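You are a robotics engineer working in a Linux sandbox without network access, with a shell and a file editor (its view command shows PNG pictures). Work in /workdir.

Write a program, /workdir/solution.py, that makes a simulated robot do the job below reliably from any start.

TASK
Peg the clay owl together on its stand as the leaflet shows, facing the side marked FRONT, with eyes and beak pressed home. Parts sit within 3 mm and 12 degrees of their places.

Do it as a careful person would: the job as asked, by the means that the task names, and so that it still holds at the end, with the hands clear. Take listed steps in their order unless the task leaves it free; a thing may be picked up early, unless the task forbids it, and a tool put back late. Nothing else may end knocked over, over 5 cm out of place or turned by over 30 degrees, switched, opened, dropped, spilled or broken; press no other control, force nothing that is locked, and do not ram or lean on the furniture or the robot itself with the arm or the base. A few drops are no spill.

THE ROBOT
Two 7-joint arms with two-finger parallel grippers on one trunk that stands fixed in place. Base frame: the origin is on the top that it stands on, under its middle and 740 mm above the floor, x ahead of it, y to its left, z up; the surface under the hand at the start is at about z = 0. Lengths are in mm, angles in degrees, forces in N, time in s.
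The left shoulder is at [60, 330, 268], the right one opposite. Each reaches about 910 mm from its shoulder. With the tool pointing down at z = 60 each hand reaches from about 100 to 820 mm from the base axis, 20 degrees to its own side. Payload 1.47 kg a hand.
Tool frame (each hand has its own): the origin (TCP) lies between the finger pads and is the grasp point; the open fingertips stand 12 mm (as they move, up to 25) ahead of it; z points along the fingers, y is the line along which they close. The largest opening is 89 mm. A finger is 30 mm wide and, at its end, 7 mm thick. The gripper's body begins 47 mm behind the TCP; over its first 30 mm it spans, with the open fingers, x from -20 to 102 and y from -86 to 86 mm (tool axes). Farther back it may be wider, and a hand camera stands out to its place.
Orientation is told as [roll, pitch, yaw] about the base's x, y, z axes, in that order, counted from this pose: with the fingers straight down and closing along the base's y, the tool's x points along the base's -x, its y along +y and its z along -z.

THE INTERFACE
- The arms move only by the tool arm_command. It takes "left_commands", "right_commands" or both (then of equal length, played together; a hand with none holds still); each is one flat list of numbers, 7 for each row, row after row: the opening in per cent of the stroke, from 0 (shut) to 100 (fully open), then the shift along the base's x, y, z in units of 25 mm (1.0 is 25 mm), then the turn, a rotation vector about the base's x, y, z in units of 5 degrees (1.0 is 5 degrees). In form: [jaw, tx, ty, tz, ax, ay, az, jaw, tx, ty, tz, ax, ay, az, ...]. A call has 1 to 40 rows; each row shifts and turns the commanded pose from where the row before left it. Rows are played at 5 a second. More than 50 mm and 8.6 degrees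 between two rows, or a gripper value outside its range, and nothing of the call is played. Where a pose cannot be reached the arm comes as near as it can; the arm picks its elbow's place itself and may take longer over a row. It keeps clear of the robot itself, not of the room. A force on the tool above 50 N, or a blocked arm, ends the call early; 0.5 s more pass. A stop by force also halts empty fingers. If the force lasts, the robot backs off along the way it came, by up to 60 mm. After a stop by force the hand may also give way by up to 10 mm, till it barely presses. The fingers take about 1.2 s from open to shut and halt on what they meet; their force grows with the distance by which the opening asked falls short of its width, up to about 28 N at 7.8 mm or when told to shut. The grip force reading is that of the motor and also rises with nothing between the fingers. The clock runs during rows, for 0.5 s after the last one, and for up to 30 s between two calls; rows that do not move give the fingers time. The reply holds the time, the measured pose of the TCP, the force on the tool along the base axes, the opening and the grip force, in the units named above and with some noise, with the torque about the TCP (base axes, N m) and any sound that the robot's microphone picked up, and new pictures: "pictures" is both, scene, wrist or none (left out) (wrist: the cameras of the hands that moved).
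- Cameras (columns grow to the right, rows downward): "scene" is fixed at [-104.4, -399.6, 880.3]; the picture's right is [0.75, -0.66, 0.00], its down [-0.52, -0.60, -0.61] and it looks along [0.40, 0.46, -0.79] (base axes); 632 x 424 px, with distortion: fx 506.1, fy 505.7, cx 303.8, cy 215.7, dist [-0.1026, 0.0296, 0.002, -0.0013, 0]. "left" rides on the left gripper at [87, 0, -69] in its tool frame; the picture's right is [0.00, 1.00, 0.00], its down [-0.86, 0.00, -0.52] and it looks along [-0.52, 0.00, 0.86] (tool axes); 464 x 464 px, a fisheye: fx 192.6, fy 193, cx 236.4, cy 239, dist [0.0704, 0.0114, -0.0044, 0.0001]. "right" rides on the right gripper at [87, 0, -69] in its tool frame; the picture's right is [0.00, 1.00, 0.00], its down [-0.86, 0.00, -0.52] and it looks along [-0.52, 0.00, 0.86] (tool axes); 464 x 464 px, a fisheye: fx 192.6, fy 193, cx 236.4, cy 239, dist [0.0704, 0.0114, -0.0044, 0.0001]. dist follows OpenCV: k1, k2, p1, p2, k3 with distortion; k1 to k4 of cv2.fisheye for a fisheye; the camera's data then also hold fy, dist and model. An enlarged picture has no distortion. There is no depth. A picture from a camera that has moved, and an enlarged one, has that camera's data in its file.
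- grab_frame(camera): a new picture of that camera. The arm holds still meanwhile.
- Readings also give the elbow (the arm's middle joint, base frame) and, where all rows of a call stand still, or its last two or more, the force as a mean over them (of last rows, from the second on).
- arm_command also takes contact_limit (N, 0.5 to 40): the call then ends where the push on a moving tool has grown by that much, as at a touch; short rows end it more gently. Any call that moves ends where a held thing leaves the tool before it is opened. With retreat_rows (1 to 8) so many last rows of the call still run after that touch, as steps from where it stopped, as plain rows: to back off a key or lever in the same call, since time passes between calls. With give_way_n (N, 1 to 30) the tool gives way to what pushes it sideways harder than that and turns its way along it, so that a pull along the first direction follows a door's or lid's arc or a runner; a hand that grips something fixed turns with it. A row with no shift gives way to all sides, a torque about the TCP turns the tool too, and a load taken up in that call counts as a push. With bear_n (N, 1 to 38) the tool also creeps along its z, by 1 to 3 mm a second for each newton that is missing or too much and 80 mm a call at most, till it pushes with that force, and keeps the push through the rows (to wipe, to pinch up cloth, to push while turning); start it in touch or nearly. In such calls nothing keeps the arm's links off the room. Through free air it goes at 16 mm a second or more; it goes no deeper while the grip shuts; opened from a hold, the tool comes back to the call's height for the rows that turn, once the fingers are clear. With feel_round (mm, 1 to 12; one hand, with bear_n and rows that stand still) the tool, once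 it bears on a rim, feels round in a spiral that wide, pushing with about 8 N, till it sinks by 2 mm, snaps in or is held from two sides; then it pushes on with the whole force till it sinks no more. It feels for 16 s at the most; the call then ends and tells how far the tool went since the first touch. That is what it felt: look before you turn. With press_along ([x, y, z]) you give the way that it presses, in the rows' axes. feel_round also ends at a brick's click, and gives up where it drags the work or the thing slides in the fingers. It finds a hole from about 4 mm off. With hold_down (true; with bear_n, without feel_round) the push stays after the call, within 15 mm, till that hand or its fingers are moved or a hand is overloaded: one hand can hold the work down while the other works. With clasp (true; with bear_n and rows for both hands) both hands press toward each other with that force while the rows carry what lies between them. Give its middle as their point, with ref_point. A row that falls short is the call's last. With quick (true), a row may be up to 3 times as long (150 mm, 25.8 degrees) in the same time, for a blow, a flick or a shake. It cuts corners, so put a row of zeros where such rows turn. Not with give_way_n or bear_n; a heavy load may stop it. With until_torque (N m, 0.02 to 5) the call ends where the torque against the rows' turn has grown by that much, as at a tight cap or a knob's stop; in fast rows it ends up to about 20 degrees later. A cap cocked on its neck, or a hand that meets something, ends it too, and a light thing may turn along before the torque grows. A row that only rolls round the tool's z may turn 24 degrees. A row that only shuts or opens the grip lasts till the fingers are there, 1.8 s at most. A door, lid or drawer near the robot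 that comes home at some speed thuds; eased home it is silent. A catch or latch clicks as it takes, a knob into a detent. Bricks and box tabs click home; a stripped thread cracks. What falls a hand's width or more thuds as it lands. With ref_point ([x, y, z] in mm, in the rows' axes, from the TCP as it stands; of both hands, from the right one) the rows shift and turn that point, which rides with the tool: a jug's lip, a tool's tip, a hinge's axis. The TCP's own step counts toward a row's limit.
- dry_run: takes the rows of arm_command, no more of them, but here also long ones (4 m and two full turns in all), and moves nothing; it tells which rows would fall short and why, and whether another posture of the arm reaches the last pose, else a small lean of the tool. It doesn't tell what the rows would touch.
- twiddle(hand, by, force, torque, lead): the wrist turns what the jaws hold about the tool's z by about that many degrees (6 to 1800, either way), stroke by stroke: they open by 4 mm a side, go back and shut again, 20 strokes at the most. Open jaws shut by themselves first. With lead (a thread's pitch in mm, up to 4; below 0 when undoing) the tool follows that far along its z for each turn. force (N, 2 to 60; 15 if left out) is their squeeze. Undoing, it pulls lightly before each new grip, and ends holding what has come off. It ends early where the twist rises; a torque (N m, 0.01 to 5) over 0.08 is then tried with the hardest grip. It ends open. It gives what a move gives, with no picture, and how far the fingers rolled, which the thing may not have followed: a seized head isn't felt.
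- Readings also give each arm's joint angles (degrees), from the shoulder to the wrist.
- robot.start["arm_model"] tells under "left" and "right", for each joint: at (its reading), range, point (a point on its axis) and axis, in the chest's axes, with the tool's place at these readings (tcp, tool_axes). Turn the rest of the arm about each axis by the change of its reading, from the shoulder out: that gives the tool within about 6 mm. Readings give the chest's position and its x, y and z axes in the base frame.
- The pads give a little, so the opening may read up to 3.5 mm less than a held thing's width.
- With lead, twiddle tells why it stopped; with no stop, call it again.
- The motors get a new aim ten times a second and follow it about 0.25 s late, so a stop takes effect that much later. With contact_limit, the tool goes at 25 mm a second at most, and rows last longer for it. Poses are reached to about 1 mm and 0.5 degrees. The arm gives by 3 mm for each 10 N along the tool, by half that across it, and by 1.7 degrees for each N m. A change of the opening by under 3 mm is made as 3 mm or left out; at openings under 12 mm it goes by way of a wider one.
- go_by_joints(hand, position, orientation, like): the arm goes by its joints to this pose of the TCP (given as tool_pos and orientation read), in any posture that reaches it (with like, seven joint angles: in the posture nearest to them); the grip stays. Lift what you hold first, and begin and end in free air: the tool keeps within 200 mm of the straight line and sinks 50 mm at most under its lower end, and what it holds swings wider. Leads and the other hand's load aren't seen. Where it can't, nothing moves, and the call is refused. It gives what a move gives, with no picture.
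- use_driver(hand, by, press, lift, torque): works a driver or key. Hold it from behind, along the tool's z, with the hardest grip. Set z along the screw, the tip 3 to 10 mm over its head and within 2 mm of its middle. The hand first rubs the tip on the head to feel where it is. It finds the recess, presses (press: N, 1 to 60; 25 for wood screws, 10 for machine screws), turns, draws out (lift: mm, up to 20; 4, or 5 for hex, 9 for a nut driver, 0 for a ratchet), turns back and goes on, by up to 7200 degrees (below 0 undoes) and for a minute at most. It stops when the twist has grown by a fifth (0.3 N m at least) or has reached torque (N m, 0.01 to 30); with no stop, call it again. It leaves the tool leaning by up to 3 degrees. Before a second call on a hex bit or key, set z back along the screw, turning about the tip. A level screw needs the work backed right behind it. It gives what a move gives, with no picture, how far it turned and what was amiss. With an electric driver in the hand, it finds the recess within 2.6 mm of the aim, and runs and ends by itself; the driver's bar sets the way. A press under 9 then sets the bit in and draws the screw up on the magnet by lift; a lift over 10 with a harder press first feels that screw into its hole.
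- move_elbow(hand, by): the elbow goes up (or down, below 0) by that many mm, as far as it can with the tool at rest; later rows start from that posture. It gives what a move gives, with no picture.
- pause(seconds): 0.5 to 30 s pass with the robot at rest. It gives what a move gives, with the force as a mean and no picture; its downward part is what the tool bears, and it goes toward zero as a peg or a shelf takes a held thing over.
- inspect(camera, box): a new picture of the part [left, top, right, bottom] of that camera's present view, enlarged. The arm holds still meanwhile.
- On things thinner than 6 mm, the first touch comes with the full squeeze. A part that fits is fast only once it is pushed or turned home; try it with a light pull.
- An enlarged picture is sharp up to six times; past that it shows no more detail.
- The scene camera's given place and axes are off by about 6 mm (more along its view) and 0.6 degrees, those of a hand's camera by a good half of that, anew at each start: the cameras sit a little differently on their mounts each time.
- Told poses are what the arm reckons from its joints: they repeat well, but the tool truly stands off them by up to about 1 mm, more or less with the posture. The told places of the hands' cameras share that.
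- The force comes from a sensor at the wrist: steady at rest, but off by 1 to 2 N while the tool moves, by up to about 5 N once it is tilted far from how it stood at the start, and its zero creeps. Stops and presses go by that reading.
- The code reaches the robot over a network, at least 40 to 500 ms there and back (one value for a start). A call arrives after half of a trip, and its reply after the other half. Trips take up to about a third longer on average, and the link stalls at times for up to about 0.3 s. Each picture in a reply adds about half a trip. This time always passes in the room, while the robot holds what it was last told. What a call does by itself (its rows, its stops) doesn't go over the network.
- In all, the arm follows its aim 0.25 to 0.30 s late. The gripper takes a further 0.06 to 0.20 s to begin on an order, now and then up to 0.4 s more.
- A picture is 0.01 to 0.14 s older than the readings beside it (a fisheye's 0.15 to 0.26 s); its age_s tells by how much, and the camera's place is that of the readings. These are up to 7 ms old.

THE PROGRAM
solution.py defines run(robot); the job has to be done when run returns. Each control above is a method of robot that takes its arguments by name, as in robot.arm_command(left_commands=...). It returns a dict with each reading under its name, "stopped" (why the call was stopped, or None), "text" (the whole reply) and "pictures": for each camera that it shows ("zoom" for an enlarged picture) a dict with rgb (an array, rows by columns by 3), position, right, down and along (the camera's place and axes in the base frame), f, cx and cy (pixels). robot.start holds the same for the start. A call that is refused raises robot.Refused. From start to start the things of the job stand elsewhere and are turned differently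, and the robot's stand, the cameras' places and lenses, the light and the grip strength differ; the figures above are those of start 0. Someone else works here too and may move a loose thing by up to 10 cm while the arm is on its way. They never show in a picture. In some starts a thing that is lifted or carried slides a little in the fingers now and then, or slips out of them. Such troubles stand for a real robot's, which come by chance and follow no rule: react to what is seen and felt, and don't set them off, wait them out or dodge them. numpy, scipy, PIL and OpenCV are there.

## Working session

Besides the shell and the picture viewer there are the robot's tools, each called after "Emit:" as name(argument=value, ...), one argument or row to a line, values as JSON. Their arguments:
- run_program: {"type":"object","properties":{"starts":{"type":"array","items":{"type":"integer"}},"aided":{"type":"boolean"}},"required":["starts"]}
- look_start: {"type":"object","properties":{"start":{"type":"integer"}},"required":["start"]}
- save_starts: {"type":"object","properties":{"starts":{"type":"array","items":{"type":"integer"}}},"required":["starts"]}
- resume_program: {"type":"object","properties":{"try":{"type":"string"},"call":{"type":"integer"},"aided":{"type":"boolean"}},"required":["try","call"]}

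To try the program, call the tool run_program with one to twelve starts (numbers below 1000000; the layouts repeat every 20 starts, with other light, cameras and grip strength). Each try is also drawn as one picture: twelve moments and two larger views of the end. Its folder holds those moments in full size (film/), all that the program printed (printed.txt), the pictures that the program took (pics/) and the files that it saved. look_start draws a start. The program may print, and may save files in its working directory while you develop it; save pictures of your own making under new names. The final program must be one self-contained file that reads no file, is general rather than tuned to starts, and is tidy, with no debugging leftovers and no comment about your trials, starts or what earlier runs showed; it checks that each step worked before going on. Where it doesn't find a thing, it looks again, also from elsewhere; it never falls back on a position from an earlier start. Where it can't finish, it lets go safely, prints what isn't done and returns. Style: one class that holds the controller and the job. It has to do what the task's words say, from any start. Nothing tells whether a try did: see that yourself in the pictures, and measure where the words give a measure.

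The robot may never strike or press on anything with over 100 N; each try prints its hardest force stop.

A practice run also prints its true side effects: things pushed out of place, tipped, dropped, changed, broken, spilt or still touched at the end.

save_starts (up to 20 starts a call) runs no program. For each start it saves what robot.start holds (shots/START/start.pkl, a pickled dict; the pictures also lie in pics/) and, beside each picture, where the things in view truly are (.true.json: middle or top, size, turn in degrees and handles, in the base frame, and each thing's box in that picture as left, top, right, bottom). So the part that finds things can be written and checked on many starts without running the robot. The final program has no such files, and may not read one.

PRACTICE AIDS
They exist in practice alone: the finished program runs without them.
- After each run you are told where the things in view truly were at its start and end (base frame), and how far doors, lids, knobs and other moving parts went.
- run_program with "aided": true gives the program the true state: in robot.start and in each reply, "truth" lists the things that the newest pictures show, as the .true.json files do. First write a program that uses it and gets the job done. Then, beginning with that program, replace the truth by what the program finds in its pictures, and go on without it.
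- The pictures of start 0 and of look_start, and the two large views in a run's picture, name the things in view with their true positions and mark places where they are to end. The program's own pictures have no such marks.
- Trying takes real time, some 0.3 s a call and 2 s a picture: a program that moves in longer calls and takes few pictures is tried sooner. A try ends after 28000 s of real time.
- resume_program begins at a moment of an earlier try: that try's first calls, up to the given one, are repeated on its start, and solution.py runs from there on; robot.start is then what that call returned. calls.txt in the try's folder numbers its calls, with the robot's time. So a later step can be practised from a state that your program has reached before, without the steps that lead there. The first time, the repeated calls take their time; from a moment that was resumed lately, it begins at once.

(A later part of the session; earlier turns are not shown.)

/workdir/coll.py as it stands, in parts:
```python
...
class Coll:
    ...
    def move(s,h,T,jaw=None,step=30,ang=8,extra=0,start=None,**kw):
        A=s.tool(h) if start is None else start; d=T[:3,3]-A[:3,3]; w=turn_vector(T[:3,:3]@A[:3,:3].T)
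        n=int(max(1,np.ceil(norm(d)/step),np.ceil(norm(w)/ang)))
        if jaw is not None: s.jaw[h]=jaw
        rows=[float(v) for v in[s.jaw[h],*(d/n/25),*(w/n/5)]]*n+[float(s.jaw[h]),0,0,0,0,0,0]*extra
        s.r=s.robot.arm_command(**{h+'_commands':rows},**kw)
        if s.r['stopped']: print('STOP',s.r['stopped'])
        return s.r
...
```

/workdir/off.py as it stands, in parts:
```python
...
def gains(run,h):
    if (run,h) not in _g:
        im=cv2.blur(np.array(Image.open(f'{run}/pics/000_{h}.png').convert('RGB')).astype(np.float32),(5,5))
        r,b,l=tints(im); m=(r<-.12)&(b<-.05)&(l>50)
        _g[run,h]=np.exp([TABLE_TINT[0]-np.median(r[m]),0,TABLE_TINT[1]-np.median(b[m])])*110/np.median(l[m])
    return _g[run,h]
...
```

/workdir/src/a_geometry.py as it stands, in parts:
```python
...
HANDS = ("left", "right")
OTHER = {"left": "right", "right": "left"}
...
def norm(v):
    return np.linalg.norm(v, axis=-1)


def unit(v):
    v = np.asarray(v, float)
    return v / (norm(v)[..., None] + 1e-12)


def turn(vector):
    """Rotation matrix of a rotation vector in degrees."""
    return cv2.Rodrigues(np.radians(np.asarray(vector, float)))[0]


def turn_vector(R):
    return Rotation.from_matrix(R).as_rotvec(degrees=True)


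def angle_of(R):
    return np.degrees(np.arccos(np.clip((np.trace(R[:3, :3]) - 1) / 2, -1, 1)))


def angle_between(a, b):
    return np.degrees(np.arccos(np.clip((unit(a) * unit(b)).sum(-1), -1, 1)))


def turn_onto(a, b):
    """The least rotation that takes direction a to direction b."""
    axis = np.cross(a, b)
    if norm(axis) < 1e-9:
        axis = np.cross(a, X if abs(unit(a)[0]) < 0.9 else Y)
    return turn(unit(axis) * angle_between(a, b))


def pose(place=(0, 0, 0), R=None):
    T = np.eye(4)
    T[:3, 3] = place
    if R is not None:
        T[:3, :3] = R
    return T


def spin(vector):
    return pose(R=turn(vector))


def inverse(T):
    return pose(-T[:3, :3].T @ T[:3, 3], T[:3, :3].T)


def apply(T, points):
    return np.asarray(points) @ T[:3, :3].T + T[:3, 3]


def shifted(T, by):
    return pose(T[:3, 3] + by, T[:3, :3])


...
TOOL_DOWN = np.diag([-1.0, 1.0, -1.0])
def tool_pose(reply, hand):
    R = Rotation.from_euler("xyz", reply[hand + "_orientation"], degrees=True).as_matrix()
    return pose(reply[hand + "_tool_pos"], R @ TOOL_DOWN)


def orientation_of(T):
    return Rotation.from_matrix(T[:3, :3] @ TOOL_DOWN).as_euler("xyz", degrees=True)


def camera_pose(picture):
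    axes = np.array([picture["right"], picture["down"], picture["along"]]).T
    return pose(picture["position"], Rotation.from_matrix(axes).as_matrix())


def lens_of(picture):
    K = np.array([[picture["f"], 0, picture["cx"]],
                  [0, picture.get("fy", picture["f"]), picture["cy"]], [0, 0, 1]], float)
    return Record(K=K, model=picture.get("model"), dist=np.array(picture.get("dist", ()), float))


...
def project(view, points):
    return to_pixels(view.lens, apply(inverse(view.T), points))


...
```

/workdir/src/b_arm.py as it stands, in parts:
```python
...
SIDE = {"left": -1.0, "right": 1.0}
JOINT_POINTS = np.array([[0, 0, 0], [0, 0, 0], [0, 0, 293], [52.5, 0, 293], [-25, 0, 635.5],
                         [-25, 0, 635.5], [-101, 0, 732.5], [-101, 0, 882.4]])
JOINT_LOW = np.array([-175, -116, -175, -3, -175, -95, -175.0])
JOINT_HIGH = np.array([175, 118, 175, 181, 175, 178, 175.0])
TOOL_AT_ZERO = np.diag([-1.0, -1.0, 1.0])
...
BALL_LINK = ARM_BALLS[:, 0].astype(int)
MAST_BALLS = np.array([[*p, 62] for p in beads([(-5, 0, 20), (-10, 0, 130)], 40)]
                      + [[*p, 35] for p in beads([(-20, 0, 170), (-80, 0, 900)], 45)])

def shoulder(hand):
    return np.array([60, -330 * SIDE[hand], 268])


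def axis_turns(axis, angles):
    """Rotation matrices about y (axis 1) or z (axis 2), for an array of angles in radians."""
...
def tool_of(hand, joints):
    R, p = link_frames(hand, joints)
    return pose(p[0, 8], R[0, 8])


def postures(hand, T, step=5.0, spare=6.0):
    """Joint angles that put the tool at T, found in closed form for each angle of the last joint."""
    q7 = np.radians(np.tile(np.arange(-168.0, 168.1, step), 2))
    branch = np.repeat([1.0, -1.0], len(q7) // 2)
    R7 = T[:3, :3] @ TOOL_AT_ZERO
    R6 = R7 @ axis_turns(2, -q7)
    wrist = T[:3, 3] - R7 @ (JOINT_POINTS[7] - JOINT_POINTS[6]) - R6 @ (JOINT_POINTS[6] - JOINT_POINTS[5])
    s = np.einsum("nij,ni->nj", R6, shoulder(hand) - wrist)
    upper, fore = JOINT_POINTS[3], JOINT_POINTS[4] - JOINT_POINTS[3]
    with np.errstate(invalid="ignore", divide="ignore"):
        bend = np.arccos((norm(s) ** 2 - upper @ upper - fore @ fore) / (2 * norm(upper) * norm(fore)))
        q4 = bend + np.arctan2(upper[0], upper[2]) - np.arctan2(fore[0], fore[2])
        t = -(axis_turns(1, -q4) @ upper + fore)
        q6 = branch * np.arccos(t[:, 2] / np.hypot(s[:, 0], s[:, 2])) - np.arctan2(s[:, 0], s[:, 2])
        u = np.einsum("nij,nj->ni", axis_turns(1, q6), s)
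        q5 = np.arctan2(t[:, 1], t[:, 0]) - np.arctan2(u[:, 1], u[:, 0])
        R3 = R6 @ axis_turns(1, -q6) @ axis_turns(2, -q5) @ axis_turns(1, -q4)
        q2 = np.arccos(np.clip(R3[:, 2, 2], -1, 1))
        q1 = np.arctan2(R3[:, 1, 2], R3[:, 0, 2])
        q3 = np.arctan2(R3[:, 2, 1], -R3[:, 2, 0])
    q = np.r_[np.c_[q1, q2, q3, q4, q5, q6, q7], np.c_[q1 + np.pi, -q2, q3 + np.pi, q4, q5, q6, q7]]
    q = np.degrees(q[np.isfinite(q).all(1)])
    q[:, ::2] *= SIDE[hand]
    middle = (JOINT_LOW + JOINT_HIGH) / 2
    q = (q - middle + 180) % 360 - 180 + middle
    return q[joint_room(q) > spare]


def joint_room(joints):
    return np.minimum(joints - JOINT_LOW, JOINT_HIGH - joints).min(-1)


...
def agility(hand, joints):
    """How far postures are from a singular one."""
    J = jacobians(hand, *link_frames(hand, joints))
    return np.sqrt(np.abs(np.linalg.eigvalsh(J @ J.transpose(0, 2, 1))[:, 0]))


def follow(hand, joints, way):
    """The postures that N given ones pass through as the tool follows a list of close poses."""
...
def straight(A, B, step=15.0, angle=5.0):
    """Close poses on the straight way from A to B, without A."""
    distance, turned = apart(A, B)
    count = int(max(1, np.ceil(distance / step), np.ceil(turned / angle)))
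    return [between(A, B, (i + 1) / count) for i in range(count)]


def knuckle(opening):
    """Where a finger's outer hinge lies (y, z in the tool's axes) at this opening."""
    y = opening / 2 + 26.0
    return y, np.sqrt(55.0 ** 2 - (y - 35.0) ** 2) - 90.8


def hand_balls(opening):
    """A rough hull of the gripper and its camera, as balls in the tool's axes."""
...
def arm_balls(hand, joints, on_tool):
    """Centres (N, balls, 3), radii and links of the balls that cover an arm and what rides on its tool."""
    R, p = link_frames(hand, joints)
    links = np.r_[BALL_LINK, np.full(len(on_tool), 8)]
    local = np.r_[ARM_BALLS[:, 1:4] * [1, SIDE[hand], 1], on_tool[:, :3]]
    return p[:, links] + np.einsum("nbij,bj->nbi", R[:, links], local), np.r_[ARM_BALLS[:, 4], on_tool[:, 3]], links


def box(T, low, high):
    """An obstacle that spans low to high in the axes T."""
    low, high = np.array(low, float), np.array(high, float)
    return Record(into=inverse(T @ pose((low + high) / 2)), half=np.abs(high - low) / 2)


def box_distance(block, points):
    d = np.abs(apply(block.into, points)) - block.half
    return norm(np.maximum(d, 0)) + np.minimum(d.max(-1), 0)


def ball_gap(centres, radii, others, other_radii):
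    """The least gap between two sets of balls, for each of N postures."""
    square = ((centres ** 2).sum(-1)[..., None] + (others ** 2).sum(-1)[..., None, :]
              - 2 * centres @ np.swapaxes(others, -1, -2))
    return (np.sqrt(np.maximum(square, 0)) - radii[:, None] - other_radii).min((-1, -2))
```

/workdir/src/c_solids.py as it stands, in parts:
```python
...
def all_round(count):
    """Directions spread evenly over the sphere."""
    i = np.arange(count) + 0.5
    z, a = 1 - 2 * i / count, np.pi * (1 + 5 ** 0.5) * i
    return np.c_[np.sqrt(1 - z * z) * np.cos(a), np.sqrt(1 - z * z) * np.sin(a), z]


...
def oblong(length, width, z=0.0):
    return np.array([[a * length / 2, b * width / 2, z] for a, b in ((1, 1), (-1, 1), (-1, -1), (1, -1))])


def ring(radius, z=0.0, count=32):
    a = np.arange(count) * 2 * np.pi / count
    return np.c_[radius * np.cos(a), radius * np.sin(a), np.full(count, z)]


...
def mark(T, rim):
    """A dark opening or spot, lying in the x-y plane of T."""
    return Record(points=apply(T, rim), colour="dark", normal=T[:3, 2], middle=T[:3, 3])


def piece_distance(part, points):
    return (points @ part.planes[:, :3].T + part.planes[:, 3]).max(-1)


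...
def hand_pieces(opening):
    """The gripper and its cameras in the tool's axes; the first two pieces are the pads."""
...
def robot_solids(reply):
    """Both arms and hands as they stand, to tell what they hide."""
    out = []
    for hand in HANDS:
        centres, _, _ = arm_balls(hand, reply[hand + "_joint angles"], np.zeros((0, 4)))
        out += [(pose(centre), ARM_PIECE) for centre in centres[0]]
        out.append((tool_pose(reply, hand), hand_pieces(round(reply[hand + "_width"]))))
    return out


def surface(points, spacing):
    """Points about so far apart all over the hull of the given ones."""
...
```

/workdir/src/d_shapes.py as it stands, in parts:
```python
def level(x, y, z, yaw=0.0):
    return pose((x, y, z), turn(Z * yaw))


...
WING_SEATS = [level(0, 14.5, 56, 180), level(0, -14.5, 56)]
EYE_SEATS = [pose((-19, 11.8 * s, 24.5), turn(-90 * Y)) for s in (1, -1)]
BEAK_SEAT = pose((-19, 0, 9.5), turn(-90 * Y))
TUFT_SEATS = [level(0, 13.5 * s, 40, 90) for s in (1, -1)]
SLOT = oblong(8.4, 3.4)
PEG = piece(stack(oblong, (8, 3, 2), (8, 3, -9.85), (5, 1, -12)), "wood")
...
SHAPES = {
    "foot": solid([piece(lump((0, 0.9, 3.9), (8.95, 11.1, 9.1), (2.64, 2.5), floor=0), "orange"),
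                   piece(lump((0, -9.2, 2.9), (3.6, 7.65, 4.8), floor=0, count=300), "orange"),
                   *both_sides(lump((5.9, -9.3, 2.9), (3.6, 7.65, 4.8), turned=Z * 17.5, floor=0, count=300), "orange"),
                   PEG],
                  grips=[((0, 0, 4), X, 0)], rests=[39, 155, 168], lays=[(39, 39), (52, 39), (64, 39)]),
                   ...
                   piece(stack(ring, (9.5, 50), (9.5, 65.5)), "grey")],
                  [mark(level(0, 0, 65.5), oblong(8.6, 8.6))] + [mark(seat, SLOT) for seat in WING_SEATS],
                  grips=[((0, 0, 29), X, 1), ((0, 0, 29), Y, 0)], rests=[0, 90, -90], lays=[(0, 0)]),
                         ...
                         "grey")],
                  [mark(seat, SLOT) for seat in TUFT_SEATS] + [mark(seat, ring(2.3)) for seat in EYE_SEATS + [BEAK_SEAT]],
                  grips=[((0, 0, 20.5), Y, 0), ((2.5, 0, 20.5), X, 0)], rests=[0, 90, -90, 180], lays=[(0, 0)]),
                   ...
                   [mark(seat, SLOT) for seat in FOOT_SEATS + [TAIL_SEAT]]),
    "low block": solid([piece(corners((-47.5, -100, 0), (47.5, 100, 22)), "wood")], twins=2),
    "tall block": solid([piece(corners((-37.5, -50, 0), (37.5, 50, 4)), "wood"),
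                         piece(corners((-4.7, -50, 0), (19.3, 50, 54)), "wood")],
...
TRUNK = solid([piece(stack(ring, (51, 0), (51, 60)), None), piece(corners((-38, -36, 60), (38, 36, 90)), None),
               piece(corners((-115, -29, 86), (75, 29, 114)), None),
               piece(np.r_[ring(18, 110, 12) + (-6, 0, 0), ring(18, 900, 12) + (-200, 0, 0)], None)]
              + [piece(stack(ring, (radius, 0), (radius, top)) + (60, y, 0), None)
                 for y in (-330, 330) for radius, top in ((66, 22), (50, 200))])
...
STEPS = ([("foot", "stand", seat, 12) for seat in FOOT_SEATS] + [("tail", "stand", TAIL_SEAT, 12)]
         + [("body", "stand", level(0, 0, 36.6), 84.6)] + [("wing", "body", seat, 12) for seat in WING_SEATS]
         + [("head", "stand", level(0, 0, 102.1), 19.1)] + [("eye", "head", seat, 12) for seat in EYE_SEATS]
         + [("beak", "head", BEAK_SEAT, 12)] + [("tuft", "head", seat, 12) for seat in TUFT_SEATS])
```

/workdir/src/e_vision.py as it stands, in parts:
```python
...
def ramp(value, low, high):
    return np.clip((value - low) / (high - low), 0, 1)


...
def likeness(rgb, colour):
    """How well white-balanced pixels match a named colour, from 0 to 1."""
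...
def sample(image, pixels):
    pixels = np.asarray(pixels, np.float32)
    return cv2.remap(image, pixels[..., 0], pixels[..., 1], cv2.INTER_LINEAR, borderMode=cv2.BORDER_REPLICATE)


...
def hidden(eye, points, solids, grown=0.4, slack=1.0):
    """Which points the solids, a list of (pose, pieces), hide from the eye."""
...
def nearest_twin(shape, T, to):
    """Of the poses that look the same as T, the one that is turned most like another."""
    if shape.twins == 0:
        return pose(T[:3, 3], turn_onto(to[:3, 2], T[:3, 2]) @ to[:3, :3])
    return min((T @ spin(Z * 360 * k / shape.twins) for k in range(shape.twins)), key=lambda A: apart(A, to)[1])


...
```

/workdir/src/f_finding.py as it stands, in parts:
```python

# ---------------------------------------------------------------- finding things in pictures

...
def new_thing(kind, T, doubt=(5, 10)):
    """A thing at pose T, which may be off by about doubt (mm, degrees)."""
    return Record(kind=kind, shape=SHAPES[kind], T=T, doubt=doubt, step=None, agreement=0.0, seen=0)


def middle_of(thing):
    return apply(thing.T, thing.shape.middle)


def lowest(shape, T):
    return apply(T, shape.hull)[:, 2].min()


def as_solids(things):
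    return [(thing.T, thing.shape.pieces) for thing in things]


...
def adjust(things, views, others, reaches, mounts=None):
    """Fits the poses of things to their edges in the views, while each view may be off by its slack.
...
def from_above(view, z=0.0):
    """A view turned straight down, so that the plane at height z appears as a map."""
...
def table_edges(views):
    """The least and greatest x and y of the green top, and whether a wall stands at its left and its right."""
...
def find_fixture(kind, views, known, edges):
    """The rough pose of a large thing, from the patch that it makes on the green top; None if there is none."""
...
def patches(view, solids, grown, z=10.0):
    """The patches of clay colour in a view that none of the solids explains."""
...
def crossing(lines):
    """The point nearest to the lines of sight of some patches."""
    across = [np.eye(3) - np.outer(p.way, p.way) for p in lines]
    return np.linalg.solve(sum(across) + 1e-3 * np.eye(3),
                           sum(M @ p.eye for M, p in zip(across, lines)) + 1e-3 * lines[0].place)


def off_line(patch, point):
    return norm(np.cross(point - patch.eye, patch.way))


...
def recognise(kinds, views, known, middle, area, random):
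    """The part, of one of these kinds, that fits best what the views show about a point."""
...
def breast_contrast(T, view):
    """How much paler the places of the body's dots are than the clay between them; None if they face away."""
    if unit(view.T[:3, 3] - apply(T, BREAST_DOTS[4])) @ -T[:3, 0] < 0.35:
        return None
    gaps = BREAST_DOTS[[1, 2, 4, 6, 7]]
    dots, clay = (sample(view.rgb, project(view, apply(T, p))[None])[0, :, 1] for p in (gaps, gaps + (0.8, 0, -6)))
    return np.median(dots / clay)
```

```bash
cd /workdir && python3 - <<'E'
s=open('src/b_arm.py').read()
a=s.index('def postures');b=s.index('    s = np.einsum("nij,ni->nj", R6')
s=s[:a]+'''def postures(hand, poses, step=12.0, spare=8.0):
    """Joint angles that put the tool at any of some poses, and at which; in closed form for each angle of joint 7."""
    poses = np.reshape(poses, (-1, 4, 4))
    which, branch, q7 = (a.ravel() for a in np.meshgrid(np.arange(len(poses)), [1.0, -1.0],
                                                        np.radians(np.arange(-162.0, 163, step))))
    R7 = poses[which, :3, :3] @ TOOL_AT_ZERO
    R6 = R7 @ axis_turns(2, -q7)
    wrist = poses[which, :3, 3] - R7 @ (JOINT_POINTS[7] - JOINT_POINTS[6]) - R6 @ (JOINT_POINTS[6] - JOINT_POINTS[5])
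'''+s[b:]
s=s.replace('''    q = np.degrees(q[np.isfinite(q).all(1)])
''','''    real = np.isfinite(q).all(1)
    q, which = np.degrees(q[real]), np.tile(which, 2)[real]
''').replace('''    return q[joint_room(q) > spare]''','''    within = joint_room(q) > spare
    return q[within], which[within]''')
a=s.index('MAST_BALLS');b=s.index('def shoulder')
s=s[:a].rstrip()+'\n\n\n'+s[b:]
s=s.replace('''    return np.sqrt(np.abs(np.linalg.eigvalsh''','''    return np.sqrt(np.abs(np.linalg.eigvalsh''')
open('src/b_arm.py','w').write(s)
s=open('src/d_shapes.py').read()
s=s.replace('''[mark(level(0, 0, 65.5), oblong(8.6, 8.6))] + [mark(seat, SLOT) for seat in WING_SEATS],''','''[mark(level(0, 0, 65.5), BORE), mark(spin(X * 180), BORE)] + [mark(seat, SLOT) for seat in WING_SEATS],''')
s=s.replace('''[mark(seat, SLOT) for seat in TUFT_SEATS] + [mark(seat, ring(2.3)) for seat in EYE_SEATS + [BEAK_SEAT]],''','''[mark(spin(X * 180), BORE)] + [mark(seat, SLOT) for seat in TUFT_SEATS]
                  + [mark(seat, ring(2.3)) for seat in EYE_SEATS + [BEAK_SEAT]],''')
s=s.replace('SLOT = oblong(8.4, 3.4)','SLOT, BORE = oblong(8.4, 3.4), oblong(8.6, 8.6)')
open('src/d_shapes.py','w').write(s)
E
cat > src/g_grasps.py <<'E'


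# ---------------------------------------------------------------- grasps

STROKE = 88.8
LEAST_GAP = 0.7
PAD_PLACES = np.array(list(product((0, -5, 5, -8.5, 8.5, -10.5, 10.5, -12, 12), (3, 4, 5, 6.5, 8.5, 12, 18))))


def fingertip(opening):
    return knuckle(opening)[1] + 60.8


@lru_cache(None)
def hand_points(shut, opened, fine):
    """Points on the hand as it opens from one width to another, each with the room that it is to keep."""
    out = []
    for i, part in enumerate(hand_pieces(shut)[:2] + hand_pieces(opened)):
        points = surface(part.points, 2.5 if i < 4 else 6.0) if fine else part.points
        out.append(np.c_[points, 4 * ramp(points[:, 2], 5, -40)])
    return np.concatenate(out)


def gaps(points, poses, solids):
    """For each of some poses, the least room that points keep from the table and the solids, up to 4 mm."""
    poses = np.reshape(poses, (-1, 4, 4))
    world = (points[:, :3] @ poses[:, :3, :3].transpose(0, 2, 1) + poses[:, None, :3, 3]).reshape(-1, 3)
    gap, square = world[:, 2].copy(), (world ** 2).sum(1)
    for T, pieces in solids:
        for part in pieces:
            centre = apply(T, part.middle)
            near = np.flatnonzero(square - world @ (2 * centre) < (part.reach + 8) ** 2 - centre @ centre)
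            if len(near):
                local = (world[near] - T[:3, 3]) @ T[:3, :3]
                close = (np.abs(local - part.middle) < part.half + 8).all(1)
                gap[near[close]] = np.minimum(gap[near[close]], piece_distance(part, local[close]))
    return np.minimum((gap.reshape(len(poses), -1) - points[:, 3]).min(1), 4)


def gap_cost(gap):
    return np.where(gap < LEAST_GAP, np.inf, 1.3 * np.maximum(2.5 - gap, 0) ** 2)


def grasps(shape, T):
    """Ways to hold a part that lies at T, the best first: the tool's pose in the part's axes, and the width."""
    up, out = T[2, :3], []
    for middle, axis, dislike in shape.grips:
        slope = 90 - angle_between(axis, up)
        for slant in (0,) if not 4 < abs(slope) < 50 else (0, slope / 2, np.clip(slope, -30, 30)):
            closing = turn(unit(np.cross(up, axis)) * slant) @ axis
            skin = shape.skin - middle
            across = np.abs(skin @ closing)
            half = across[norm(np.cross(skin, axis)) < 3].max()
            skin, across = skin[across > half - 0.5], across[across > half - 0.5]
            for sign, lean in product((1, -1), range(0, 360, 10)):
                R = turn_onto(Y, closing) @ turn(Y * lean) @ np.diag([sign, sign, 1])
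                tilt = angle_between(R[:, 2], -up)
                if tilt > 92:
                    continue
                x, z = (skin @ R[:, ::2]).T[:, None] + (PAD_PLACES * [1, -1]).T[..., None]
                widths = 2 * (across * ((np.abs(x) < 15.7) & (z < 0.5) & (z > -40))).max(1)
                for (aside, depth), width in zip(PAD_PLACES, widths):
                    if 0 < width < 2 * half + 2.8:
                        edge = np.array([15.2 - abs(aside), depth]) / (1 if half < 20 else 2)
                        cost = (dislike + 0.15 * abs(slant) + (tilt / 45) ** 2 + (R[:, 0] @ up < -0.3)
                                + (0.3 * np.maximum(7 - edge, 0) ** 2).sum() + 0.02 * (abs(aside) + depth))
                        tool = pose(middle - R @ (aside, 0, fingertip(width) - depth), R)
                        out.append(Record(cost=cost, tool=tool, width=round(width)))
    for width in {g.width for g in out}:
        same = [g for g in out if g.width == width]
        for g, cost in zip(same, gap_cost(gaps(hand_points(width, width + 5, False), [T @ g.tool for g in same], []))):
            g.bound = g.cost + cost
    return sorted((g for g in out if g.bound < np.inf), key=lambda g: g.bound)


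def twins_of(shape, T):
    count = shape.twins or 24
    return np.array([T @ spin(Z * 360 * k / count) for k in range(count)])


def laid(shape, place, yaw, tilt, above=0.0):
    """The pose of a part that lies over a place on the table."""
    T = level(*place, 0, yaw) @ spin(X * tilt) @ pose(-shape.middle)
    return shifted(T, Z * (above - lowest(shape, T)))


def misfit(shape, T, seat):
    """Where a part sits in its seat's axes, and by what angle it is turned from it."""
    off = inverse(seat) @ nearest_twin(shape, T, seat)
    return off[:3, 3], angle_of(off)
E
cat > src/h_builder.py <<'E'


class OwlBuilder:
    """Finds the parts, plans the arms' moves and pegs the owl together."""

    def __init__(self, robot):
        self.robot, self.reply = robot, robot.start
        self.random = np.random.default_rng(1)
        self.jaws = {hand: 100.0 for hand in HANDS}
        self.held = {hand: None for hand in HANDS}
        self.things, self.walls, self.obstacles, self.strains = [], [], [], {}
        self.edges = None
        pictures = robot.start["pictures"]
        self.gains = {camera: white_balance(picture["rgb"]) for camera, picture in pictures.items()}
        self.lenses = {hand: lens_of(pictures[hand]) for hand in HANDS}
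        self.told_mounts = {hand: inverse(self.tool(hand)) @ camera_pose(pictures[hand]) for hand in HANDS}
        self.mounts = {hand: np.eye(4) for hand in HANDS}

    # ------------------------------------------------------------ readings and plain moves

    def tool(self, hand):
        return tool_pose(self.reply, hand)

    def joints(self, hand):
        return np.array(self.reply[hand + "_joint angles"], float)

    def width(self, hand):
        return self.reply[hand + "_width"]

    def note(self, reply):
        """Takes in new readings; tells whether the call ran to its end."""
        self.reply = reply
        for hand, thing in self.held.items():
            if thing:
                thing.T = self.tool(hand) @ thing.grip
        if reply["stopped"]: LOG("STOP", reply["stopped"])  #DEV
        return not reply["stopped"]

    def move(self, hand, way, step=30.0, rest=0, **options):
        """Moves the tool straight from pose to pose, so many mm in each row, then holds it for some rows."""
        rows, A = [], self.tool(hand)
        for B in np.reshape(way, (-1, 4, 4)):
            shift, turned = B[:3, 3] - A[:3, 3], turn_vector(B[:3, :3] @ A[:3, :3].T)
            count = int(max(1, np.ceil(norm(shift) / step), np.ceil(norm(turned) / 6)))
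            rows += [[self.jaws[hand], *shift / count / 25, *turned / count / 5]] * count
            A = B
        rows += [[self.jaws[hand]] + [0] * 6] * rest
        return all(self.note(self.robot.arm_command(**{hand + "_commands": np.ravel(rows[i:i + 40]).tolist()}, **options))
                   for i in range(0, len(rows), 40))

    def set_jaws(self, hand, opening):
        wanted = float(np.clip(100 * opening / STROKE, 0, 100))
        if wanted != self.jaws[hand]:
            self.jaws[hand] = wanted
            self.move(hand, [], rest=3)

    def settle(self):
        self.note(self.robot.pause(seconds=0.5))

    # ------------------------------------------------------------ keeping clear

    def named(self, kind):
        return next((thing for thing in self.things if thing.kind == kind), None)

    def standing(self, but=None):
        """The known things that are in no hand."""
        return [t for t in self.things if t is not but and all(t is not h for h in self.held.values())]

    def map_obstacles(self):
        self.strains = {}
        self.obstacles = self.walls + TRUNK_BOXES
        for thing in self.standing():
            if thing.kind == "leaflet":
                self.obstacles.append(box(thing.T @ spin(Y * 28), (-2, -215, 0), (300, 215, 303)))
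            elif apply(thing.T, thing.shape.hull)[:, 2].max() > 20:
                self.obstacles += [box(thing.T, p.middle - p.half, p.middle + p.half) for p in thing.shape.pieces[:3]]

    def on_tool(self, hand):
        """Balls that cover a hand and what it holds."""
        balls, thing = hand_balls(self.width(hand)), self.held[hand]
        return np.r_[[[*apply(thing.grip, thing.shape.middle), thing.shape.reach]], balls] if thing else balls

    def ball_room(self, centres, radii, floor):
        """The least room that balls keep from the obstacles and from a height."""
        distance = np.min([box_distance(block, centres) for block in self.obstacles], 0)
        return (np.minimum(distance, centres[..., 2] - floor) - radii).min(-1)

    def room(self, hand, joints, working=False, other=None):
        """The room that an arm has to spare in each of some postures.

        At work the hand itself is checked elsewhere; on the way it keeps above all loose things, and clear
        of the other arm, which has the given postures or stands as it does."""
        centres, radii, links = arm_balls(hand, joints, hand_balls(40) if working else self.on_tool(hand))
        outer = (links >= 2) & (links < (8 if working else 9))
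        margins = np.select([links == 8, links == 6], [8, 10 if working else 18], 24)
        room = [self.ball_room(centres[:, outer], (radii + margins)[outer], 10 if working else FLIGHT_FLOOR)]
        camera = np.arange(len(links)) >= len(links) - 3
        for a, b in ((links >= 6, links <= 3), (links == 5, links <= 2), (camera, (links == 4) | (links == 5))):
            room.append(2 * (ball_gap(centres[:, a], radii[a], centres[:, b], radii[b]) - 10))
        theirs, their_radii, their_links = arm_balls(OTHER[hand], self.joints(OTHER[hand]) if other is None else other,
                                                     self.on_tool(OTHER[hand]))
        k = their_links <= (1 if working else 8)
        room.append(ball_gap(centres, radii, theirs[:, k].reshape(-1, 3), np.tile(their_radii[k], len(theirs))) - 22)
        return np.min(room, 0)

    def strain(self, hand, joints, working=False, other=None):
        """How awkward postures are; inf where they cannot be taken."""
        room, agile, free = self.room(hand, joints, working, other), agility(hand, joints), joint_room(joints)
        cost = 4 * ramp(room, 30, 0) ** 2 + 3 * ramp(agile, 0.2, 0.06) + 2 * ramp(free, 22, 7)
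        return np.where((room > 0) & (agile > 0.06) & (free > 7), cost, np.inf)

    def advance(self, hand, a, b):
        """The last posture with room on the way from a to b; a cramped start may be left."""
        track = np.linspace(a, b, int(np.abs(b - a).max() / 2.5) + 2)
        room = self.room(hand, track)
        blocked = np.flatnonzero(room < np.minimum(np.maximum.accumulate(room) - 2, 0))
        return b if not len(blocked) else track[max(blocked[0] - 3, 0)]

    def route(self, hand, goal):
        """Postures through which the arm gets to the goal, found by growing a tree from either end."""
        start = self.joints(hand)
        if self.advance(hand, start, goal) is goal:
            return [goal]
        trees = [[start]], [[goal]]
        for i in range(160):
            aim = np.clip(self.random.normal((start + goal) / 2, 20 + i / 2), JOINT_LOW + 12, JOINT_HIGH - 16)
            for tree in trees[::1 - 2 * (i % 2)]:
                branch = min(tree, key=lambda way: norm(way[-1] - aim))
                aim, wanted = self.advance(hand, branch[-1], aim), aim
                tree.append(branch + [aim])
            if aim is wanted:
                way, out = trees[0][-1] + trees[1][-1][-2::-1], [start]
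                while len(way) > 1:
                    k = next((k for k in range(len(way) - 1, 1, -1) if self.advance(hand, way[0], way[k]) is way[k]), 1)
                    way = way[k:]
                    out.append(way[0])
                return self.eased(hand, out)
        return None

    def eased(self, hand, way):
        """A route with its corners moved so that it is shorter and has more room."""
        def cost(a, b, c):
            track = np.concatenate([np.linspace(p, q, int(np.abs(q - p).max() / 2.5) + 2) for p, q in ((a, b), (b, c))])
            room = self.room(hand, track)
            return norm(b - a) + norm(c - b) + (6 * ramp(room, 30, 0) ** 2 + 100 * np.maximum(-room, 0)).sum()

        for k in range(1, len(way) - 1):
            least = cost(*way[k - 1:k + 2])
            for _ in range(12):
                corner = np.clip(self.random.normal(way[k], 8), JOINT_LOW + 12, JOINT_HIGH - 16)
                found = cost(way[k - 1], corner, way[k + 1])
                if found < least:
                    least, way[k] = found, corner
        return way[1:]

    def go(self, hand, goal):
        """Takes an arm to a posture through free air; tells whether it got there."""
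        way, refusals = None, 0
        for _ in range(20):
            now = self.joints(hand)
            if not way or self.advance(hand, now, way[0]) is not way[0]:
                way = self.route(hand, goal)
            if not way or refusals > 2:
                return False
            legs = int(np.abs(way[0] - now).max() / (70 - 20 * refusals)) + 1
            posture = now + (way[0] - now) / legs
            T = tool_of(hand, posture)
            try:
                arrived = self.note(self.robot.go_by_joints(hand=hand, position=T[:3, 3].tolist(),
                                                            orientation=orientation_of(T).tolist(), like=posture.tolist()))
            except self.robot.Refused as e:  #DEV:except self.robot.Refused:
                LOG("REFUSED", hand, e, now.round(), posture.round())  #DEV
                way, refusals = None, refusals + 1
                continue
            if not arrived:
                return False
            if legs == 1:
                way.pop(0)
                if not way:
                    return True
        return False

    def go_to_any(self, options, other=None):
        """Takes a hand to one of its tool poses, given as {hand: (poses, costs)}; gives the hand, or None."""
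        found = []
        for hand, (poses, costs) in options.items():
            joints, which = postures(hand, poses, 18, 14)
            cost = np.asarray(costs)[which] + norm((joints - self.joints(hand)) * JOINT_EFFORT) / 40
            order, good = np.argsort(cost)[:3000], []
            for batch in np.array_split(order, len(order) // 150 + 1) if len(order) else ():
                total = cost[batch] + self.strain(hand, joints[batch], other=other)
                good += [(c, hand, q) for c, q in zip(total, joints[batch]) if c < np.inf]
                if len(good) > 25:
                    break
            found += good
        found.sort(key=lambda f: f[0])
        return next((hand for _, hand, q in found[:20:6] if self.go(hand, q)), None)

    def make_way(self, hand, other):
        """Parks an arm on its own side, clear of the given postures of the other one."""
        places = list(product((120, 250, 380), (300, 380, 460), (260, 400, 520), range(-90, 91, 45)))
        poses = [pose((x, -y * SIDE[hand], z), turn(Z * yaw) @ TOOL_DOWN) for x, y, z, yaw in places]
        return self.go_to_any({hand: (poses, [-y / 100 for _, y, _, _ in places])}, other)

    def tracks(self, hand, way):
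        """The postures in which an arm can follow a way, as (steps, tracks, 7), and their strain."""
        joints = postures(hand, way[0])[0]
        joints = joints[self.strain(hand, joints, True) < np.inf] if len(joints) else joints
        if not len(joints):
            return None, np.array([np.inf])
        steps = [T for A, B in zip(way, way[1:]) for T in straight(A, B, 25, 8)]
        track = np.r_[joints[None], follow(hand, joints, steps)]
        strain = self.strain(hand, track.reshape(-1, 7), True).reshape(len(track), -1).max(0)
        centres, radii, links = arm_balls(hand, track[-1], np.zeros((0, 4)))
        high = self.ball_room(centres[:, links >= 2], radii[links >= 2] + 24, FLIGHT_FLOOR) > 0
        return track, np.where(high & (np.abs(np.diff(track, axis=0)).max((0, 2)) < 20), strain, np.inf)

    def stage(self, hand, way):
        """Takes the hand to the outer end of a way, in a posture from which it can follow the way in."""
        self.map_obstacles()
        track, strain = self.tracks(hand, way)
        if strain.min() == np.inf:
            return False
        cost = strain + norm((track[-1] - self.joints(hand)) * JOINT_EFFORT) / 120
        other = OTHER[hand]
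        for i, k in enumerate(np.argsort(cost)[[0, 0, len(cost) // 4, len(cost) // 2]]):
            if cost[k] == np.inf:
                break
            if i == 1 or self.room(other, self.joints(other), other=track[:, k])[0] < 0 or self.crowds(hand, track[:, k]):
                swept = np.r_[track[:, k], np.linspace(self.joints(hand), track[-1, k], 5)]
                if not (self.make_way(other, swept) or self.make_way(other, track[:, k])):
                    continue
            if self.go(hand, track[-1, k]):
                return True
        return False

    def crowds(self, hand, track):
        """Whether the other arm stands close to any of these postures."""
        centres, radii, _ = arm_balls(hand, track, self.on_tool(hand))
        theirs, their_radii, links = arm_balls(OTHER[hand], self.joints(OTHER[hand]), self.on_tool(OTHER[hand]))
        return ball_gap(centres, radii, theirs[0, links >= 2], their_radii[links >= 2]).min() < 45

    # ------------------------------------------------------------ looking

    def view_of(self, camera, picture):
        T = camera_pose(picture)
        if camera in HANDS:
            T = pose((self.tool(camera) @ self.told_mounts[camera])[:3, 3], T[:3, :3]) @ self.mounts[camera]
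        return Record(rgb=np.float32(picture["rgb"] * self.gains[camera]), T=T, lens=lens_of(picture), hand=camera,
                      robot=robot_solids(self.reply) + [(np.eye(4), TRUNK.pieces)], slack=(0.4, 0.05), shown=None)

    def camera(self, hand):
        return Record(T=self.tool(hand) @ self.told_mounts[hand] @ self.mounts[hand], lens=self.lenses[hand])

    def frame(self, hand):
        return self.view_of(hand, self.robot.grab_frame(camera=hand)["pictures"][hand])

    def zoom(self, hand, point, size):
        """An enlarged view of what lies within so many mm about a point."""
        camera = self.camera(hand)
        half = np.clip(np.arctan(size / 2 / norm(point - camera.T[:3, 3])) * camera.lens.K[0, 0], 38, 130)
        middle = np.clip(project(camera, point), half, 464 - half)
        edges = np.r_[middle - half, middle + half].round().astype(int).tolist()
        return self.view_of(hand, self.robot.inspect(camera=hand, box=edges)["pictures"]["zoom"])

    def sees(self, hand, point, solids, farthest=420):
        camera = self.camera(hand).T
        way = point - camera[:3, 3]
        return (norm(way) < farthest and angle_between(way, camera[:3, 2]) < 45
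                and not hidden(camera[:3, 3], point + 12 * all_round(6), robot_solids(self.reply), 6).any()
                and not hidden(camera[:3, 3], point[None], solids).any())

    def aim(self, points, earlier=(), hands=HANDS, heights=(52, 75), distance=250, but=None, other=None):
        """Brings a free hand's camera to where it sees the points from a new side; gives that hand, or None."""
        self.map_obstacles()
        points = np.atleast_2d(points)
        hands = [hand for hand in hands if not self.held[hand]]
        solids = as_solids(t for t in self.things if t is not but) + [(np.eye(4), TRUNK.pieces)]
        solids += robot_solids(self.reply, [hand for hand in HANDS if hand not in hands])
        sides = []
        for around, height in product(np.arange(0, 360, 15) + self.random.uniform(0, 15), heights):
            side = turn(Z * around) @ turn(-Y * height) @ X
            cost = 25 * hidden(points[0] + side * distance, points, solids, 1.0, 3.0).mean()
            for view in earlier:
                cost += 12 * ramp(abs(unit(view.T[:3, 3] - points[0]) @ side), 0.4, 1) ** 2
            sides.append((cost, side))
        sides.sort(key=lambda s: s[0])
        for chosen, reach in ((sides[:len(sides) // 2], distance), (sides, 1.4 * distance)):
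            cameras = np.array([pose(points[0] + side * reach, turn_onto(Z, -side)) for _, side in chosen])
            cameras = (cameras[:, None] @ CAMERA_TURNS).reshape(-1, 4, 4)
            costs = np.repeat([cost for cost, _ in chosen], len(CAMERA_TURNS))
            hand = self.go_to_any({h: (cameras @ inverse(self.told_mounts[h]), costs) for h in hands}, other)
            if hand:
                self.settle()
                return hand
        return None

    def look_round(self, point, size, count, views=(), **options):
        """Adds enlarged views of a point, from different sides, till there are so many."""
        views = list(views)
        for _ in range(count - len(views)):
            hand = self.aim(point, views, **options)
            if hand:
                views.append(self.zoom(hand, point, size))
        return views

    # ------------------------------------------------------------ learning what is where

    def find_room(self, frames):
        """Finds the walls, the stand, the leaflet and the peg blocks, as far as they are not known."""
        self.edges, (left_wall, right_wall) = table_edges(frames)
        (_, right), (far, left) = self.edges
        self.walls = [box(np.eye(4), low, high) for low, high in (
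            ((far - 8, -2000, 0), (2000, 2000, 2000)),
            ((-2000, left - 5, 0), (2000, 2000, 2000 if left_wall else 90)),
            ((-2000, -2000, 0), (2000, right + 5, 2000 if right_wall else 90)))]
        self.find_fixtures(frames)

    def find_fixtures(self, frames):
        for kind in FOOTPRINTS:
            T = None if self.named(kind) else find_fixture(kind, frames, self.standing(), self.edges)
            if T is not None:
                self.things.append(new_thing(kind, T, (8, 8, 0.5, 0.2, 0.2, 4)))

    def fit_fixture(self, thing, views, turns, mounts=None):
        """Fits a large thing closely, trying it turned in so many ways."""
        trials = [new_thing(thing.kind, thing.T @ spin(Z * 360 * k / turns), thing.doubt) for k in range(turns)]
        for trial in trials:
            trial.mounts = mounts and dict(mounts)
            adjust([trial], views, self.standing(thing), (14, 9, 6, 3, 2, 1, 1), trial.mounts)
        best = max(trials, key=lambda trial: trial.agreement)
        LOG("fixture", thing.kind, best.T[:3, 3], [round(t.agreement, 2) for t in trials]); SHOW(thing.kind, views, [best])  #DEV
        if best.agreement > 0.4:
            thing.T, thing.agreement = best.T, best.agreement
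            if mounts:
                mounts.update(best.mounts)

    def calibrate(self):
        """Measures the stand, and by it how each camera sits on its hand."""
        stand, views = self.named("stand"), []
        for hand in HANDS:
            own = self.look_round(apply(stand.T, (0, 0, 45)), 200, 2, hands=[hand], heights=(60, 85), but=stand)
            views += self.look_round(apply(stand.T, (0, 0, 45)), 200, 4, own, hands=[hand], heights=(38, 50), but=stand)
            self.make_way(hand, None)
        self.fit_fixture(stand, views, 4, self.mounts)
        LOG("mounts", [(m[:3, 3], turn_vector(m[:3, :3])) for m in self.mounts.values()])  #DEV
        return stand.agreement > 0.6

    def overlook(self, spread):
        """Wide views of the whole table from above."""
        frames = []
        (_, right), (far, left) = self.edges
        for hand, y in (("left", min(left - 250, 280)), ("right", max(right + 250, -280))):
            for x in (170, far - 300):
                point = np.array([x, y, 0]) + self.random.uniform(-spread, spread, 3) * [1, 2, 0]
                if self.aim(point, hands=[hand], heights=(80,), distance=380):
                    frames.append(self.frame(hand))
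        return frames

    def missing(self):
        kinds = [step[0] for step in STEPS]
        return [kind for kind in SHAPES if sum(t.kind == kind for t in self.things) < kinds.count(kind)]

    def spots(self, frames):
        """Places where wide views show clay that belongs to no known thing, the likeliest first."""
        spots = []
        for frame in frames:
            for patch in patches(from_above(frame), as_solids(self.things), 4, as_solids(self.supports())):
                place = patch.place[:2]
                if (place > np.maximum(self.edges[0] + 15, (-60, -900))).all() and (place < self.edges[1] - 20).all():
                    spot = next((s for s in spots if s.colour == patch.colour
                                 and off_line(patch, s.place) < 12 + 0.4 * np.sqrt(s.area)), None)
                    if spot is None:
                        spots.append(spot := Record(**vars(patch), lines=[], views=[]))
                    spot.lines.append(patch)
                    place = crossing(spot.lines)
                    spot.place = place if 0 < place[2] < 130 else min(spot.lines, key=lambda p: p.way[2]).place
                    spot.area = np.median([p.area for p in spot.lines])
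        return sorted(spots, key=lambda s: -min(s.area, 300) * min(len(s.lines), 3) / (2 if s.colour == "grey" else 1))

    def supports(self):
        return [t for t in self.things if t.kind in ("stand", "low block", "tall block")]

    def examine(self, spot, waiting):
        """Looks closely at a spot and takes in the parts that lie there; the waiting spots share the looks."""
        for count in (2, 3, 5):
            kinds = [kind for kind in self.missing() if (SHAPES[kind].colour == "grey") == (spot.colour == "grey")]
            if not kinds:
                return
            for _ in range(count - len(spot.views)):
                hand = self.aim(spot.place + 8 * Z, spot.views)
                for s in [spot] + waiting if hand else ():
                    sight = self.camera(hand).T[:3, 3] - s.place
                    if s is spot or (len(s.views) < 2 and len(s.lines) > 1 and unit(sight)[2] > 0.7
                                     and self.sees(hand, s.place + 15 * Z, as_solids(self.things))
                                     and all(angle_between(sight, v.T[:3, 3] - s.place) > 30 for v in s.views)):
                        s.views.append(self.zoom(hand, s.place, 50 + np.sqrt(s.area)))
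            while kinds:
                seen = [[p for p in patches(view, as_solids(self.things), 1.5, as_solids(self.supports()), spot.place[2])
                         if (p.colour == "grey") == (spot.colour == "grey") and p.area > 70
                         and off_line(p, spot.place) < 20 + 0.4 * np.sqrt(spot.area)] for view in spot.views]
                sets = [s for s in product(*[s[:4] for s in seen if s]) if len(s) > 1]
                if not sets:
                    if any(seen) and count == 2:
                        break
                    return
                lines = min(sets, key=lambda s: sum(off_line(p, crossing(s)) + 0.1 * off_line(p, spot.place) for p in s))
                kinds.sort(key=lambda k: abs(np.log(SHAPES[k].area / max(p.area for p in lines)))
                           + 3 * np.mean([SHAPES[k].colour != p.colour for p in lines]))
                thing = recognise(kinds, spot.views, self.things, crossing(lines), max(p.area for p in lines), self.random)
                LOG("examine", spot.place, spot.colour, round(spot.area), len(spot.views), thing and (thing.kind, round(thing.agreement, 2), middle_of(thing), round(angle_between(thing.T[:3, 2], Z)), lowest(thing.shape, thing.T).round(1))); SHOW("examine", spot.views, [thing] if thing else [])  #DEV
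                if not thing or thing.agreement < {2: 0.8, 3: 0.7, 5: 0.55}[count]:
                    if count == 3 and (not thing or thing.agreement < 0.3):
                        return
                    break
                self.take_in(thing, spot.views)
                kinds = [kind for kind in kinds if kind in self.missing()]

    def take_in(self, thing, views):
        """Adds a part to the known things; the body's front is told by its dots."""
        height = lowest(thing.shape, thing.T)
        if abs(height) < 1.5:
            thing.T = shifted(thing.T, -Z * height * 0.7)
        if thing.shape.twins == 0:
            thing.T = min((thing.T @ spin(Z * a) for a in range(180)), key=lambda T: abs(T[2, 0]))
        self.things.append(thing)
        for _ in range(4) if thing.kind == "body" else ():
            sides = thing.T, thing.T @ spin(Z * 180)
            front, back = ([c - 1.1 for c in (breast_contrast(T, view) for view in views) if c] for T in sides)
            LOG("dots", np.round(front, 2), np.round(back, 2))  #DEV
            if max(front + back, default=0) > 0.03:
                thing.T = sides[int(sum(back) > sum(front))]
                break
            views = self.look_round(middle_of(thing), 100, len(views) + 1, views, heights=(40,), but=thing)

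    def gather(self, frames=(), wanted=None):
        """Looks for the parts whose places are not known, from new places each time."""
        for attempt in range(4):
            if not (wanted in self.missing() if wanted else self.missing()):
                return
            frames = frames if frames and not attempt else self.overlook(40 * attempt)
            self.find_fixtures(frames)
            for thing in self.supports():
                if not thing.agreement:
                    views = self.look_round(middle_of(thing), 2.3 * thing.shape.reach, 2, distance=300, but=thing)
                    self.fit_fixture(thing, views, 2 // thing.shape.twins)
            spots = self.spots(frames)[:18]
            LOG("spots", [(s.place.round(), s.colour, round(s.area), len(s.lines)) for s in spots])  #DEV
            while spots:
                spot = spots.pop(0)
                if all(norm(middle_of(t) - spot.place) > 0.6 * t.shape.reach for t in self.things if t.shape.grips):
                    self.examine(spot, spots[:12])

    def forget(self, thing):
        LOG("forget", thing.kind)  #DEV
        self.things = [t for t in self.things if t is not thing]

    def unmoved(self, hand):
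        """Forgets the loose things that a wide view shows to be gone; tells whether all are still there."""
        frame, gone = self.frame(hand), []
        for thing in self.standing():
            points = apply(thing.T, thing.shape.core)
            way = points - frame.T[:3, 3]
            shown = (angle_between(way, frame.T[:3, 2]) < 58) & (norm(way) < 25 * thing.shape.reach)
            shown &= ~hidden(frame.T[:3, 3], points, frame.robot + as_solids(t for t in self.things if t is not thing), 3, 25)
            bare = likeness(sample(frame.rgb, project(frame, points)[None])[0], "green") > 0.5
            if thing.step is None and thing.kind != "stand" and (bare & shown).sum() > 0.35 * len(points):
                gone.append(thing)
        for thing in gone:
            self.forget(thing)
        return not gone

    def get_bearings(self):
        """Learns the room and the cameras' mounts, and finds all parts; tells whether the stand was found."""
        frames = [self.view_of(camera, picture) for camera, picture in self.robot.start["pictures"].items()]
        self.find_room(frames)
        for attempt in range(3):
            if self.named("stand") and self.calibrate():
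                frames = self.overlook(0)
                self.forget(self.named("leaflet"))
                self.find_room(frames + [self.view_of("scene", self.robot.start["pictures"]["scene"])])
                self.gather(frames)
                return True
            frames += self.overlook(30 * attempt)
            self.things = []
            self.find_room(frames)
        return False
E
```

```text
(no output)
```

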